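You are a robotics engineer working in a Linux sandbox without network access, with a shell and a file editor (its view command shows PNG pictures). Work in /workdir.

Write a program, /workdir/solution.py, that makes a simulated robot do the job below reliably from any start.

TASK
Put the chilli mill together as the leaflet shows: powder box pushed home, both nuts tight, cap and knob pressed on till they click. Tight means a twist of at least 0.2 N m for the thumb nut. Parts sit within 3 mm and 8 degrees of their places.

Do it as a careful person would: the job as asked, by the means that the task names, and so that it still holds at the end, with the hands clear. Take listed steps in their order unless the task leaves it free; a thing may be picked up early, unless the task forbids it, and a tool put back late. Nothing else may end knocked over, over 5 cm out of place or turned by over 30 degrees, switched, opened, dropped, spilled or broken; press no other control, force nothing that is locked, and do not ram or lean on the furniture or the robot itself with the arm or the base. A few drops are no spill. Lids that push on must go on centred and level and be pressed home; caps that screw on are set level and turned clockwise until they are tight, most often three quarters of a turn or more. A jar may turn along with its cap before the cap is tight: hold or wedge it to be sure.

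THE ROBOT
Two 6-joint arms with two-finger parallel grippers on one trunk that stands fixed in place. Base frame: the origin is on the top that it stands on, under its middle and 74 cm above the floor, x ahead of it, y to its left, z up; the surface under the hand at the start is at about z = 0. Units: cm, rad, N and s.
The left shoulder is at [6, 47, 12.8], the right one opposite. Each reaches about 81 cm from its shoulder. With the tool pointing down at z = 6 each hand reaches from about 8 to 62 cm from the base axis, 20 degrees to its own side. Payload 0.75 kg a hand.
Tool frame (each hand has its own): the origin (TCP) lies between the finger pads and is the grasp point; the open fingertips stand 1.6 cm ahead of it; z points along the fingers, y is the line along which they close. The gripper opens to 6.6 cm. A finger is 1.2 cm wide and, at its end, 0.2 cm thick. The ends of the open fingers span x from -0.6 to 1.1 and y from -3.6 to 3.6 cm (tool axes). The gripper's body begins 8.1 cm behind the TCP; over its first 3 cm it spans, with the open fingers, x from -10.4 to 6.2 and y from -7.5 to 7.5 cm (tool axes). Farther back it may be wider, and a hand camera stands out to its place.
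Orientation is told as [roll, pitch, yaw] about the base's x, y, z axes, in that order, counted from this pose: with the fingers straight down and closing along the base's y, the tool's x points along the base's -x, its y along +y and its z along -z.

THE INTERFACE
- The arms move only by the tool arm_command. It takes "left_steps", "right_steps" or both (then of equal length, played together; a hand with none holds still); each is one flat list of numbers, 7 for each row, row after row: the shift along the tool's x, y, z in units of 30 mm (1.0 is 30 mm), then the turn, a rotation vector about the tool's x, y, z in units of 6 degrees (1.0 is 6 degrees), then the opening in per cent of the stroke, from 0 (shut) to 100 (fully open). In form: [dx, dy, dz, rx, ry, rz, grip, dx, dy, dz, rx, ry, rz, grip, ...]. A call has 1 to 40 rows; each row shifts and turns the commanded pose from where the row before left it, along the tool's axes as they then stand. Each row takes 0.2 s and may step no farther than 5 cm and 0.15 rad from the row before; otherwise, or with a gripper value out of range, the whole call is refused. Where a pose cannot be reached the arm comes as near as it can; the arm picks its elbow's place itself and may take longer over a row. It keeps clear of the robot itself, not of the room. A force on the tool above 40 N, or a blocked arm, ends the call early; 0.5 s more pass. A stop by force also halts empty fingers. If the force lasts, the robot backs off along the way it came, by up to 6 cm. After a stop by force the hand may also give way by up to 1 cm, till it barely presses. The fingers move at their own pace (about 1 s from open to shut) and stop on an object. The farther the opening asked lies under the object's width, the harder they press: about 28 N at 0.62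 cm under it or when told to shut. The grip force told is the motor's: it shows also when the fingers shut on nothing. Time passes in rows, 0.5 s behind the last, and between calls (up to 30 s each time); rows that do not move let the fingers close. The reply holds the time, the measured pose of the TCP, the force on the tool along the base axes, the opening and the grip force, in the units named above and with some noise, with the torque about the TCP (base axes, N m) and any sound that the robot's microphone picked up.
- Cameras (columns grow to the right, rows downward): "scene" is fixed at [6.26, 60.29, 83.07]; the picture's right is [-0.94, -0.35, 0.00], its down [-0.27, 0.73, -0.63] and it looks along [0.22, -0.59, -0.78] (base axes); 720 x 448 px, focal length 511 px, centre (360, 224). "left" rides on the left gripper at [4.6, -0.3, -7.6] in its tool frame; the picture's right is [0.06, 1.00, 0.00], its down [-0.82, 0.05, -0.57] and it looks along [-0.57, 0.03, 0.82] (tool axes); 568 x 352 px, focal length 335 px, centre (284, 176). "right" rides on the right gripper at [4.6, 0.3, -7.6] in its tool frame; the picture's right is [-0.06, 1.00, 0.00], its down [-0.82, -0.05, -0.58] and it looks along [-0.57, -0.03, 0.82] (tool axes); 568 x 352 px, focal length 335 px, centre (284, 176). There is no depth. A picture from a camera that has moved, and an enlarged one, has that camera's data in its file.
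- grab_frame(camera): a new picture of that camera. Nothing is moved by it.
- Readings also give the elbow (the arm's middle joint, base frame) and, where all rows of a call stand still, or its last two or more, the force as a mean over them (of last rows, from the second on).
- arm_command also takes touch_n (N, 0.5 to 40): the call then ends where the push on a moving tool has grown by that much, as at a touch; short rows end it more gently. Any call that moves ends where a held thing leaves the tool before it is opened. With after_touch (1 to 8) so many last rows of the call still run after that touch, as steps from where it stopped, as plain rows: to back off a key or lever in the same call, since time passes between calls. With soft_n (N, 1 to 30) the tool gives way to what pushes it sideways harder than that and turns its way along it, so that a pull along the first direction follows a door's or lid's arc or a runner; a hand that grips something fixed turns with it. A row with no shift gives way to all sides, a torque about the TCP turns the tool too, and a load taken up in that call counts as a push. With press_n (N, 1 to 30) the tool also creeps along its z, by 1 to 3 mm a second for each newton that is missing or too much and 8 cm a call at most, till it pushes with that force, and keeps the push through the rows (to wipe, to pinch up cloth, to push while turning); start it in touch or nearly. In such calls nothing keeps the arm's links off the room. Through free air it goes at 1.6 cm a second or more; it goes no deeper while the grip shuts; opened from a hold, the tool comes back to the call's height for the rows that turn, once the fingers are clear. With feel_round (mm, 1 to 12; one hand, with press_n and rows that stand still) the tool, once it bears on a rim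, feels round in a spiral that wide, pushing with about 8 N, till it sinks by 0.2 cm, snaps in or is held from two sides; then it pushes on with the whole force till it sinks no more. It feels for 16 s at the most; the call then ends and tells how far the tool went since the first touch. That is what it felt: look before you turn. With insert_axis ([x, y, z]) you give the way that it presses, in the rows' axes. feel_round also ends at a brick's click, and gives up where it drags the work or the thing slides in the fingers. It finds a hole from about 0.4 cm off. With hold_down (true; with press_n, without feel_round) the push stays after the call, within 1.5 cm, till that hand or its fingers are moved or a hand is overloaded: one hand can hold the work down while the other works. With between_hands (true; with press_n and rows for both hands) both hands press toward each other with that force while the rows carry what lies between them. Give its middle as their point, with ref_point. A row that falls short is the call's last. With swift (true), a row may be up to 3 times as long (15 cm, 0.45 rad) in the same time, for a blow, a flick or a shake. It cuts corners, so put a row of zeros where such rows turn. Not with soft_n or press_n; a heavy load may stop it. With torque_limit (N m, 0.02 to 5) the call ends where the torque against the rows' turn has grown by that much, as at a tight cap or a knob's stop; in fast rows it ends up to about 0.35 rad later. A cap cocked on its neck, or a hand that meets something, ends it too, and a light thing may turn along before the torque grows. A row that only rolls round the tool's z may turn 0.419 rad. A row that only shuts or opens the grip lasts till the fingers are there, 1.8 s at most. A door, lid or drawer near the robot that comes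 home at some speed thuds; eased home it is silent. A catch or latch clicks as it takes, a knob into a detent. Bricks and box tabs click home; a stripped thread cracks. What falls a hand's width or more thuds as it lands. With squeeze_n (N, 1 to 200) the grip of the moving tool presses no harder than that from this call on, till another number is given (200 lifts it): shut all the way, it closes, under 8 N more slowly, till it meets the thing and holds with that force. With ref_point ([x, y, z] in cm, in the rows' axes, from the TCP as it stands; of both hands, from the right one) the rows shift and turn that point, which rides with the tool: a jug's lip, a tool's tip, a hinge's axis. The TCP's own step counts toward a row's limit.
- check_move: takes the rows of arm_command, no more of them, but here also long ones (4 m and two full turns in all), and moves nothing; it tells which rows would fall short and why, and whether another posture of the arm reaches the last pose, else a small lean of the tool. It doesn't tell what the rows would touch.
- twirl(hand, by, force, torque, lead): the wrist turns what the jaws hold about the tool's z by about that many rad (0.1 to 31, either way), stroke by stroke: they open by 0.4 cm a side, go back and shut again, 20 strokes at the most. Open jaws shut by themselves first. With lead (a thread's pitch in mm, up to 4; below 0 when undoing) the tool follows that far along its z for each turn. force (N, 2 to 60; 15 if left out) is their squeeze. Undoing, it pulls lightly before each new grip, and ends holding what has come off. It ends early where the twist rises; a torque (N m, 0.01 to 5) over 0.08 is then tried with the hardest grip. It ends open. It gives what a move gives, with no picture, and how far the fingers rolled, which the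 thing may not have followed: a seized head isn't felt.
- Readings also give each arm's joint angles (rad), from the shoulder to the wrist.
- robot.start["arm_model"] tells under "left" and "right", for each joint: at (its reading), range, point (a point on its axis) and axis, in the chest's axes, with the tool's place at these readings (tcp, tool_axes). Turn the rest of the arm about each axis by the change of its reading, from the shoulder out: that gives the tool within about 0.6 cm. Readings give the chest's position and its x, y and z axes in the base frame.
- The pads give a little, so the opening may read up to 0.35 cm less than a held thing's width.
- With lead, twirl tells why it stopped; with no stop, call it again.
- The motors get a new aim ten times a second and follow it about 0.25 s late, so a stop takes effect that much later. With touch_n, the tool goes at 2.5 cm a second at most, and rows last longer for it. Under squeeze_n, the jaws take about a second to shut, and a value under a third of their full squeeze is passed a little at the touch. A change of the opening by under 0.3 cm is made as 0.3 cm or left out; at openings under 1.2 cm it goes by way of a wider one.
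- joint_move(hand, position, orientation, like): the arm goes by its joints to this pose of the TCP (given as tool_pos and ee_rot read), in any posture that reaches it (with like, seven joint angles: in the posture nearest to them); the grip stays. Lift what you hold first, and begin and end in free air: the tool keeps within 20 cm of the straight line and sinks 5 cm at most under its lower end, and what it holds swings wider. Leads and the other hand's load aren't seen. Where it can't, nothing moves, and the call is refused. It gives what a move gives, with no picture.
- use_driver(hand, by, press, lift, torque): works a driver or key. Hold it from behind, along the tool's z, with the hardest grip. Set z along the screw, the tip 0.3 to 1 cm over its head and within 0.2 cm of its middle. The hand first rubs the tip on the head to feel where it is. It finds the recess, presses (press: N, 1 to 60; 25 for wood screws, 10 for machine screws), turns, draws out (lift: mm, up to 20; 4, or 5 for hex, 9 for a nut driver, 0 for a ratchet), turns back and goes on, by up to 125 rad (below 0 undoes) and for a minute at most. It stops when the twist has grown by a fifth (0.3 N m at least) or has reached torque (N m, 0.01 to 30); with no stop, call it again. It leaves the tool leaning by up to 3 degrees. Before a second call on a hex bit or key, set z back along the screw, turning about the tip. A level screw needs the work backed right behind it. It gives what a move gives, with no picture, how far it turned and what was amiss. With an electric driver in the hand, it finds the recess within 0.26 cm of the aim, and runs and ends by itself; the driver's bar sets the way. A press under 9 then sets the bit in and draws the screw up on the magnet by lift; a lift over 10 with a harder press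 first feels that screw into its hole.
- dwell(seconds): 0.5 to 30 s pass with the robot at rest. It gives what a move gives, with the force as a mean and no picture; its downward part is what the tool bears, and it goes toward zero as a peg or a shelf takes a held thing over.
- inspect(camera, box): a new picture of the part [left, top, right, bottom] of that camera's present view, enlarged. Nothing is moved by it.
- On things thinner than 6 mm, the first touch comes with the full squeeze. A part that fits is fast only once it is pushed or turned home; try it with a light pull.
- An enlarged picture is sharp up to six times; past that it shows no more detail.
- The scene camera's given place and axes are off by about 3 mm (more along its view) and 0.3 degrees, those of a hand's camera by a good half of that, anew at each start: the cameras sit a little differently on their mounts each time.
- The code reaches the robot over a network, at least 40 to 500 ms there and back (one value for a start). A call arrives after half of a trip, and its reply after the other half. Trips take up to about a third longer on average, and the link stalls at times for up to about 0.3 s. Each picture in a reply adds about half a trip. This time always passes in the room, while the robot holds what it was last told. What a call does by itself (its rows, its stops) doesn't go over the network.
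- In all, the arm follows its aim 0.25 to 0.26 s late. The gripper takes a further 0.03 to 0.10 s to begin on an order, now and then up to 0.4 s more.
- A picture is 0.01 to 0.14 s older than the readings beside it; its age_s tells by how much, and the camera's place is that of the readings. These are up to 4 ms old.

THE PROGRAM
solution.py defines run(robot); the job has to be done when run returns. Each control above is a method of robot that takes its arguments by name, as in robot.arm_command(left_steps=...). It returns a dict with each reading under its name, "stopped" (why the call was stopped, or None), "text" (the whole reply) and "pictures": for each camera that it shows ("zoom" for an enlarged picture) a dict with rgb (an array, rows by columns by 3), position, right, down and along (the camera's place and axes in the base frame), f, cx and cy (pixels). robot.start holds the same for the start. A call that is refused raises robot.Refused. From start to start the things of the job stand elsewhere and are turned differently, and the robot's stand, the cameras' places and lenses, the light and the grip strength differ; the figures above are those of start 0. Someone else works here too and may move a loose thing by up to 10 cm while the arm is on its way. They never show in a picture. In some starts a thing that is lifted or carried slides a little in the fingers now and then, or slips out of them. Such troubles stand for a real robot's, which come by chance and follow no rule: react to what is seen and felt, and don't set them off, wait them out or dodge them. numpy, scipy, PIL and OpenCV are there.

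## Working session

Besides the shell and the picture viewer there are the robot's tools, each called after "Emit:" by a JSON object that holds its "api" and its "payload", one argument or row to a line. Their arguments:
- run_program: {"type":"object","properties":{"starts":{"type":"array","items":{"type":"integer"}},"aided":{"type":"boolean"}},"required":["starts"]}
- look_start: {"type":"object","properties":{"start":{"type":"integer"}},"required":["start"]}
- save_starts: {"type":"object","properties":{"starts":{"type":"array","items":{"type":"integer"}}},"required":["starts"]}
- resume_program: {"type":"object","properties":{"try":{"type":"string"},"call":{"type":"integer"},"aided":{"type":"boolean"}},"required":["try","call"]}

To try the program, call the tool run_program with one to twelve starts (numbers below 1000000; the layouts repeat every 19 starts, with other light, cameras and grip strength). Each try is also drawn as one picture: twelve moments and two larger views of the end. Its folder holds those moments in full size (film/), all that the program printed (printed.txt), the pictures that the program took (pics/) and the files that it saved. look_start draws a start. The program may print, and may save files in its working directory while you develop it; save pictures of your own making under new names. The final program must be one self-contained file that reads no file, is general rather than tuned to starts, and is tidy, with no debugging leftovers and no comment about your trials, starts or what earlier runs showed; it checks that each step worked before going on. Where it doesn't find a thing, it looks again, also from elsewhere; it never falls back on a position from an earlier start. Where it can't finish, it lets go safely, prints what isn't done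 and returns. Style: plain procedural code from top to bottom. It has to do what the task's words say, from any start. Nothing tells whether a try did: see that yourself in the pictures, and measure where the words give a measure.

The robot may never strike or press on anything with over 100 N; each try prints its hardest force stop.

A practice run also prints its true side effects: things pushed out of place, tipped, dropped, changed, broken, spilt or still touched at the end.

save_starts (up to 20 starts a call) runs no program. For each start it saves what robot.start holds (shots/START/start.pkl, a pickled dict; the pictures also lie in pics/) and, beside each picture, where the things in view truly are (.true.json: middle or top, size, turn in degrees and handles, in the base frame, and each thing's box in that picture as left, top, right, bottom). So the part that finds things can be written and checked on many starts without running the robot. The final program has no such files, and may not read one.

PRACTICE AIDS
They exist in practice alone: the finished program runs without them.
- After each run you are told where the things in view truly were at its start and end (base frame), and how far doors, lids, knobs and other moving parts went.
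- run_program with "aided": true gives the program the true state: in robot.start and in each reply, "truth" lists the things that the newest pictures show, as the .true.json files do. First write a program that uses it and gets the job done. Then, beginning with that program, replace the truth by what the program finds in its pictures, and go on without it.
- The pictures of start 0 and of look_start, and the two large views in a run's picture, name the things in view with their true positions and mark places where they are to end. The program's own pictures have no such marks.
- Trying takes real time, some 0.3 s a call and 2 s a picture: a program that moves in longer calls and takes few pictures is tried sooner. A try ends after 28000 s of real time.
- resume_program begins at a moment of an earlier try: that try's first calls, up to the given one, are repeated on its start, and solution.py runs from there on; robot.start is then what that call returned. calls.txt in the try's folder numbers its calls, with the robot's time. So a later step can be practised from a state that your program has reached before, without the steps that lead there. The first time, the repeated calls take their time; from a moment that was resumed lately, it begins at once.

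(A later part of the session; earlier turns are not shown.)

Emit:
{"api": "run_program", "payload": {
  "starts": [0,1,2,3,4,5],
  "aided": true
}}

```text
start 0: the program ran to its end; ended at 522 s after 349 calls; force stops 0; side effects: none; picture: runs/055_start0/film.png
truly, at the start (base frame, cm): chilli mill middle [30.4, 2.6, 7.9], turned 81.0 degrees; powder box middle [30.0, 23.4, 2.4], turned -91.0 degrees; burr spindle middle [44.1, 20.7, 7.5], turned -91.0 degrees; ring burr middle [29.3, 35.4, 1.5], turned -91.0 degrees; brass hopper middle [41.8, 33.7, 2.8], turned -91.0 degrees; red bridge bar middle [45.1, -20.5, 1.6], turned -89.0 degrees; white spacer middle [29.3, -28.8, 1.4], turned -89.0 degrees; black crank middle [39.5, -37.9, 2.1], turned 162.0 degrees; thumb nut middle [29.0, -15.8, 1.1], turned -89.0 degrees; thumb nut middle [29.1, -22.3, 1.1], turned -89.0 degrees; domed cap middle [29.4, -34.8, 1.4], turned -89.0 degrees; wooden crank knob middle [38.9, -33.6, 2.2], turned -89.0 degrees; crank tray middle [36.7, -25.7, 0.7], turned -89.0 degrees; burr tray middle [36.2, 30.8, 1.2], turned -91.0 degrees; leaflet middle [62.7, 1.3, 13.3], turned -90.0 degrees
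truly, at the end (base frame, cm): chilli mill middle [19.1, -0.6, 7.9], turned 174.0 degrees; powder box middle [30.0, 23.4, 2.4], turned -91.0 degrees; burr spindle middle [44.1, 20.7, 7.5], turned -91.0 degrees; ring burr middle [29.3, 35.4, 1.5], turned -91.0 degrees; brass hopper middle [41.8, 33.7, 2.8], turned -91.0 degrees; red bridge bar middle [45.4, -20.9, 1.6], turned -85.0 degrees; white spacer middle [31.4, -27.8, 1.3], turned -44.0 degrees; black crank middle [39.4, -37.4, 2.1], turned 163.0 degrees; thumb nut middle [28.8, -15.3, 1.1], turned -88.0 degrees; thumb nut middle [31.7, -22.8, 1.1], turned -90.0 degrees; domed cap middle [29.3, -34.3, 1.4], turned -88.0 degrees; wooden crank knob middle [38.8, -33.1, 2.2], turned -88.0 degrees; crank tray middle [36.6, -25.1, 0.7], turned -88.0 degrees; burr tray middle [36.2, 30.8, 1.2], turned -91.0 degrees; top lunch tin middle [20.5, -68.5, 2.3], turned -90.0 degrees; leaflet middle [62.7, 1.3, 13.3], turned -90.0 degrees

start 1: the program ran to its end; ended at 1206 s after 949 calls; force stops 0; side effects: none; picture: runs/055_start1/film.png
truly, at the start (base frame, cm): chilli mill middle [29.8, 2.1, 7.9], turned -174.0 degrees; powder box middle [24.7, 25.1, 2.4], turned -89.0 degrees; burr spindle middle [38.9, 22.7, 7.5], turned -89.0 degrees; ring burr middle [23.7, 37.1, 1.5], turned -89.0 degrees; brass hopper middle [36.2, 35.7, 2.8], turned -89.0 degrees; red bridge bar middle [40.3, -21.9, 1.6], turned -89.0 degrees; white spacer middle [24.4, -30.1, 1.4], turned -89.0 degrees; black crank middle [32.7, -20.9, 2.6], turned -89.0 degrees; thumb nut middle [24.2, -17.1, 1.1], turned -89.0 degrees; thumb nut middle [24.3, -23.6, 1.1], turned -89.0 degrees; domed cap middle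 [24.4, -36.1, 1.4], turned -89.0 degrees; wooden crank knob middle [33.9, -35.0, 2.2], turned -89.0 degrees; crank tray middle [31.8, -27.0, 0.7], turned -89.0 degrees; leaflet middle [58.2, 1.4, 13.3], turned -92.0 degrees; burr tray middle [30.8, 32.7, 1.2], turned -89.0 degrees
truly, at the end (base frame, cm): chilli mill middle [17.7, -0.3, 7.9], turned 168.0 degrees; powder box middle [24.7, 25.1, 2.4], turned -89.0 degrees; brass hopper middle [36.2, 35.7, 2.8], turned -89.0 degrees; red bridge bar middle [37.0, -23.9, 1.3], turned -85.0 degrees; white spacer middle [31.3, -37.5, 1.3], turned -45.0 degrees; black crank middle [32.2, -21.1, 2.6], turned -89.0 degrees; thumb nut middle [23.6, -17.4, 1.1], turned -89.0 degrees; thumb nut middle [23.8, -23.9, 1.1], turned -89.0 degrees; domed cap middle [27.9, -30.1, 1.3], turned -50.0 degrees; wooden crank knob middle [30.0, -32.1, 2.2], turned 149.0 degrees; crank tray middle [31.4, -27.2, 0.7], turned -89.0 degrees; burr tray middle [30.8, 32.7, 1.2], turned -89.0 degrees; top lunch tin middle [15.5, -68.5, 2.3], turned -90.0 degrees; leaflet middle [59.7, 1.2, 13.3], turned -88.0 degrees

start 2: the program ran to its end; ended at 268 s after 216 calls; force stops 0; side effects: none; picture: runs/055_start2/film.png
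truly, at the start (base frame, cm): chilli mill middle [36.9, -2.2, 7.9], turned 131.0 degrees; powder box middle [30.0, 20.3, 2.4], turned -87.0 degrees; burr spindle middle [44.1, 18.4, 7.5], turned -87.0 degrees; ring burr middle [28.5, 32.3, 1.5], turned -87.0 degrees; brass hopper middle [41.1, 31.3, 2.8], turned -87.0 degrees; red bridge bar middle [45.0, -28.0, 1.6], turned -89.0 degrees; white spacer middle [29.1, -36.2, 1.4], turned -89.0 degrees; black crank middle [51.7, -30.4, 2.4], turned -52.0 degrees; thumb nut middle [28.9, -23.2, 1.1], turned -89.0 degrees; thumb nut middle [29.0, -29.7, 1.1], turned -89.0 degrees; domed cap middle [29.2, -42.2, 1.4], turned -89.0 degrees; wooden crank knob middle [38.7, -41.1, 2.2], turned -89.0 degrees; crank tray middle [36.6, -33.1, 0.7], turned -89.0 degrees; leaflet middle [63.2, -1.3, 13.3], turned -91.0 degrees; burr tray middle [35.7, 28.1, 1.2], turned -87.0 degrees
truly, at the end (base frame, cm): chilli mill middle [19.1, -0.5, 7.9], turned 173.0 degrees; powder box middle [30.0, 20.3, 2.4], turned -87.0 degrees; burr spindle middle [44.1, 18.4, 7.5], turned -87.0 degrees; ring burr middle [28.5, 32.3, 1.5], turned -87.0 degrees; brass hopper middle [41.1, 31.3, 2.8], turned -87.0 degrees; red bridge bar middle [40.7, -30.6, 1.6], turned -87.0 degrees; white spacer middle [28.5, -36.5, 1.4], turned -88.0 degrees; black crank middle [35.8, -37.3, 1.8], turned 5.0 degrees; thumb nut middle [28.1, -23.5, 1.1], turned -88.0 degrees; thumb nut middle [28.3, -30.0, 1.1], turned -88.0 degrees; domed cap middle [28.7, -42.5, 1.4], turned -88.0 degrees; wooden crank knob middle [38.1, -41.3, 2.2], turned -88.0 degrees; crank tray middle [35.9, -33.3, 0.7], turned -88.0 degrees; burr tray middle [35.7, 28.1, 1.2],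 turned -87.0 degrees

start 3: the program ran to its end; ended at 489 s after 359 calls; force stops 1, the hardest at 40 N; side effects: none; picture: runs/055_start3/film.png
truly, at the start (base frame, cm): chilli mill middle [31.1, 2.4, 7.9], turned -57.0 degrees; powder box middle [26.1, 24.9, 2.4], turned -90.0 degrees; burr spindle middle [40.2, 22.3, 7.5], turned -90.0 degrees; ring burr middle [25.2, 36.9, 1.5], turned -90.0 degrees; brass hopper middle [37.7, 35.3, 2.8], turned -90.0 degrees; red bridge bar middle [40.0, -21.0, 1.6], turned -90.0 degrees; white spacer middle [24.0, -29.0, 1.4], turned -90.0 degrees; black crank middle [32.9, -25.5, 2.1], turned 30.0 degrees; thumb nut middle [24.0, -16.0, 1.1], turned -90.0 degrees; thumb nut middle [24.0, -22.5, 1.1], turned -90.0 degrees; domed cap middle [24.0, -35.0, 1.4], turned -90.0 degrees; wooden crank knob middle [33.5, -34.0, 2.2], turned -90.0 degrees; crank tray middle [31.5, -26.0, 0.7], turned -90.0 degrees; leaflet middle [57.5, 3.5, 13.3], turned -90.0 degrees; burr tray middle [32.2, 32.4, 1.2], turned -90.0 degrees
truly, at the end (base frame, cm): chilli mill middle [19.2, -0.7, 7.9], turned 168.0 degrees; powder box middle [26.1, 24.9, 2.4], turned -90.0 degrees; burr spindle middle [40.2, 22.3, 7.5], turned -90.0 degrees; brass hopper middle [37.7, 35.3, 2.8], turned -90.0 degrees; red bridge bar middle [40.0, -21.0, 1.6], turned -90.0 degrees; white spacer middle [24.0, -29.0, 1.4], turned -90.0 degrees; black crank middle [28.6, -28.8, 1.8], turned -138.0 degrees; thumb nut middle [24.0, -16.0, 1.1], turned -90.0 degrees; thumb nut middle [24.0, -22.5, 1.1], turned -90.0 degrees; domed cap middle [27.2, -35.5, 1.3], turned -151.0 degrees; wooden crank knob middle [33.2, -34.1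, 2.2], turned -89.0 degrees; crank tray middle [31.5, -26.0, 0.7], turned -90.0 degrees; burr tray middle [32.2, 32.4, 1.2], turned -90.0 degrees; leaflet middle [57.5, 3.5, 13.3], turned -90.0 degrees

start 4: the program ran to its end; ended at 299 s after 184 calls; force stops 0; side effects: none; picture: runs/055_start4/film.png
truly, at the start (base frame, cm): chilli mill middle [36.8, -1.7, 7.9], turned -114.0 degrees; powder box middle [29.6, 19.5, 2.4], turned -88.0 degrees; burr spindle middle [43.8, 17.5, 7.5], turned -88.0 degrees; ring burr middle [28.4, 31.5, 1.5], turned -88.0 degrees; brass hopper middle [40.9, 30.4, 2.8], turned -88.0 degrees; red bridge bar middle [45.4, -24.7, 1.6], turned -92.0 degrees; white spacer middle [29.1, -32.2, 1.4], turned -92.0 degrees; black crank middle [46.7, -37.6, 2.3], turned -165.0 degrees; thumb nut middle [29.3, -25.7, 1.1], turned -92.0 degrees; domed cap middle [28.9, -38.2, 1.4], turned -92.0 degrees; wooden crank knob middle [38.4, -37.5, 2.2], turned -92.0 degrees; crank tray middle [36.7, -29.4, 0.7], turned -92.0 degrees; burr tray middle [35.5, 27.2, 1.2], turned -88.0 degrees; leaflet middle [62.6, -3.0, 13.3], turned -90.0 degrees
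truly, at the end (base frame, cm): chilli mill middle [18.4, -0.7, 7.9], turned 168.0 degrees; powder box middle [29.6, 19.5, 2.4], turned -88.0 degrees; burr spindle middle [35.2, 24.9, 1.3], turned -130.0 degrees; ring burr middle [26.3, 37.3, 1.5], turned -142.0 degrees; brass hopper middle [40.9, 30.4, 2.8], turned -89.0 degrees; red bridge bar middle [45.4, -24.7, 1.6], turned -92.0 degrees; white spacer middle [29.1, -32.2, 1.4], turned -92.0 degrees; black crank middle [46.7, -37.6, 2.3], turned -165.0 degrees; thumb nut middle [29.6, -19.2, 1.1], turned -92.0 degrees; thumb nut middle [29.3, -25.7, 1.1], turned -92.0 degrees; domed cap middle [28.9, -38.2, 1.4], turned -92.0 degrees; wooden crank knob middle [38.4, -37.5, 2.2], turned -92.0 degrees; crank tray middle [36.7, -29.4, 0.7], turned -92.0 degrees; burr tray middle [35.5, 27.2, 1.2], turned -88.0 degrees

start 5: the program ran to its end; ended at 605 s after 501 calls; force stops 0; side effects: none; picture: runs/055_start5/film.png
truly, at the start (base frame, cm): chilli mill middle [28.2, 2.1, 7.9], turned 156.0 degrees; powder box middle [24.5, 23.3, 2.4], turned -92.0 degrees; burr spindle middle [38.5, 20.3, 7.5], turned -92.0 degrees; ring burr middle [24.1, 35.4, 1.5], turned -92.0 degrees; brass hopper middle [36.5, 33.4, 2.8], turned -92.0 degrees; red bridge bar middle [40.0, -21.0, 1.6], turned -90.0 degrees; white spacer middle [24.0, -29.0, 1.4], turned -90.0 degrees; black crank middle [40.8, -36.9, 2.3], turned -86.0 degrees; thumb nut middle [24.0, -16.0, 1.1], turned -90.0 degrees; thumb nut middle [24.0, -22.5, 1.1], turned -90.0 degrees; domed cap middle [24.0, -35.0, 1.4], turned -90.0 degrees; wooden crank knob middle [33.5, -34.0, 2.2], turned -90.0 degrees; crank tray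 middle [31.5, -26.0, 0.7], turned -90.0 degrees; burr tray middle [30.9, 30.6, 1.2], turned -92.0 degrees; leaflet middle [57.9, -1.3, 13.3], turned -89.0 degrees
truly, at the end (base frame, cm): chilli mill middle [17.9, -0.4, 7.9], turned 170.0 degrees; powder box middle [24.4, 23.3, 2.4], turned -92.0 degrees; burr spindle middle [17.9, -0.5, 12.8], turned 169.0 degrees; ring burr middle [24.0, 35.3, 1.5], turned -92.0 degrees; brass hopper middle [36.4, 33.4, 2.8], turned -92.0 degrees; red bridge bar middle [17.9, -0.5, 14.2], turned 170.0 degrees; white spacer middle [17.9, -0.5, 15.5], turned -145.0 degrees; black crank middle [17.2, -4.0, 17.7], turned -101.0 degrees; thumb nut middle [24.0, -16.0, 1.1], turned -90.0 degrees; thumb nut middle [24.0, -22.5, 1.1], turned -90.0 degrees; domed cap middle [24.0, -35.0, 1.4], turned -90.0 degrees; wooden crank knob middle [33.5, -34.0, 2.2], turned -90.0 degrees; burr tray middle [30.8, 30.6, 1.2], turned -92.0 degrees; crank tray middle [31.5, -26.0, 0.7], turned -90.0 degrees; leaflet middle [57.9, -1.3, 13.3], turned -89.0 degrees
```

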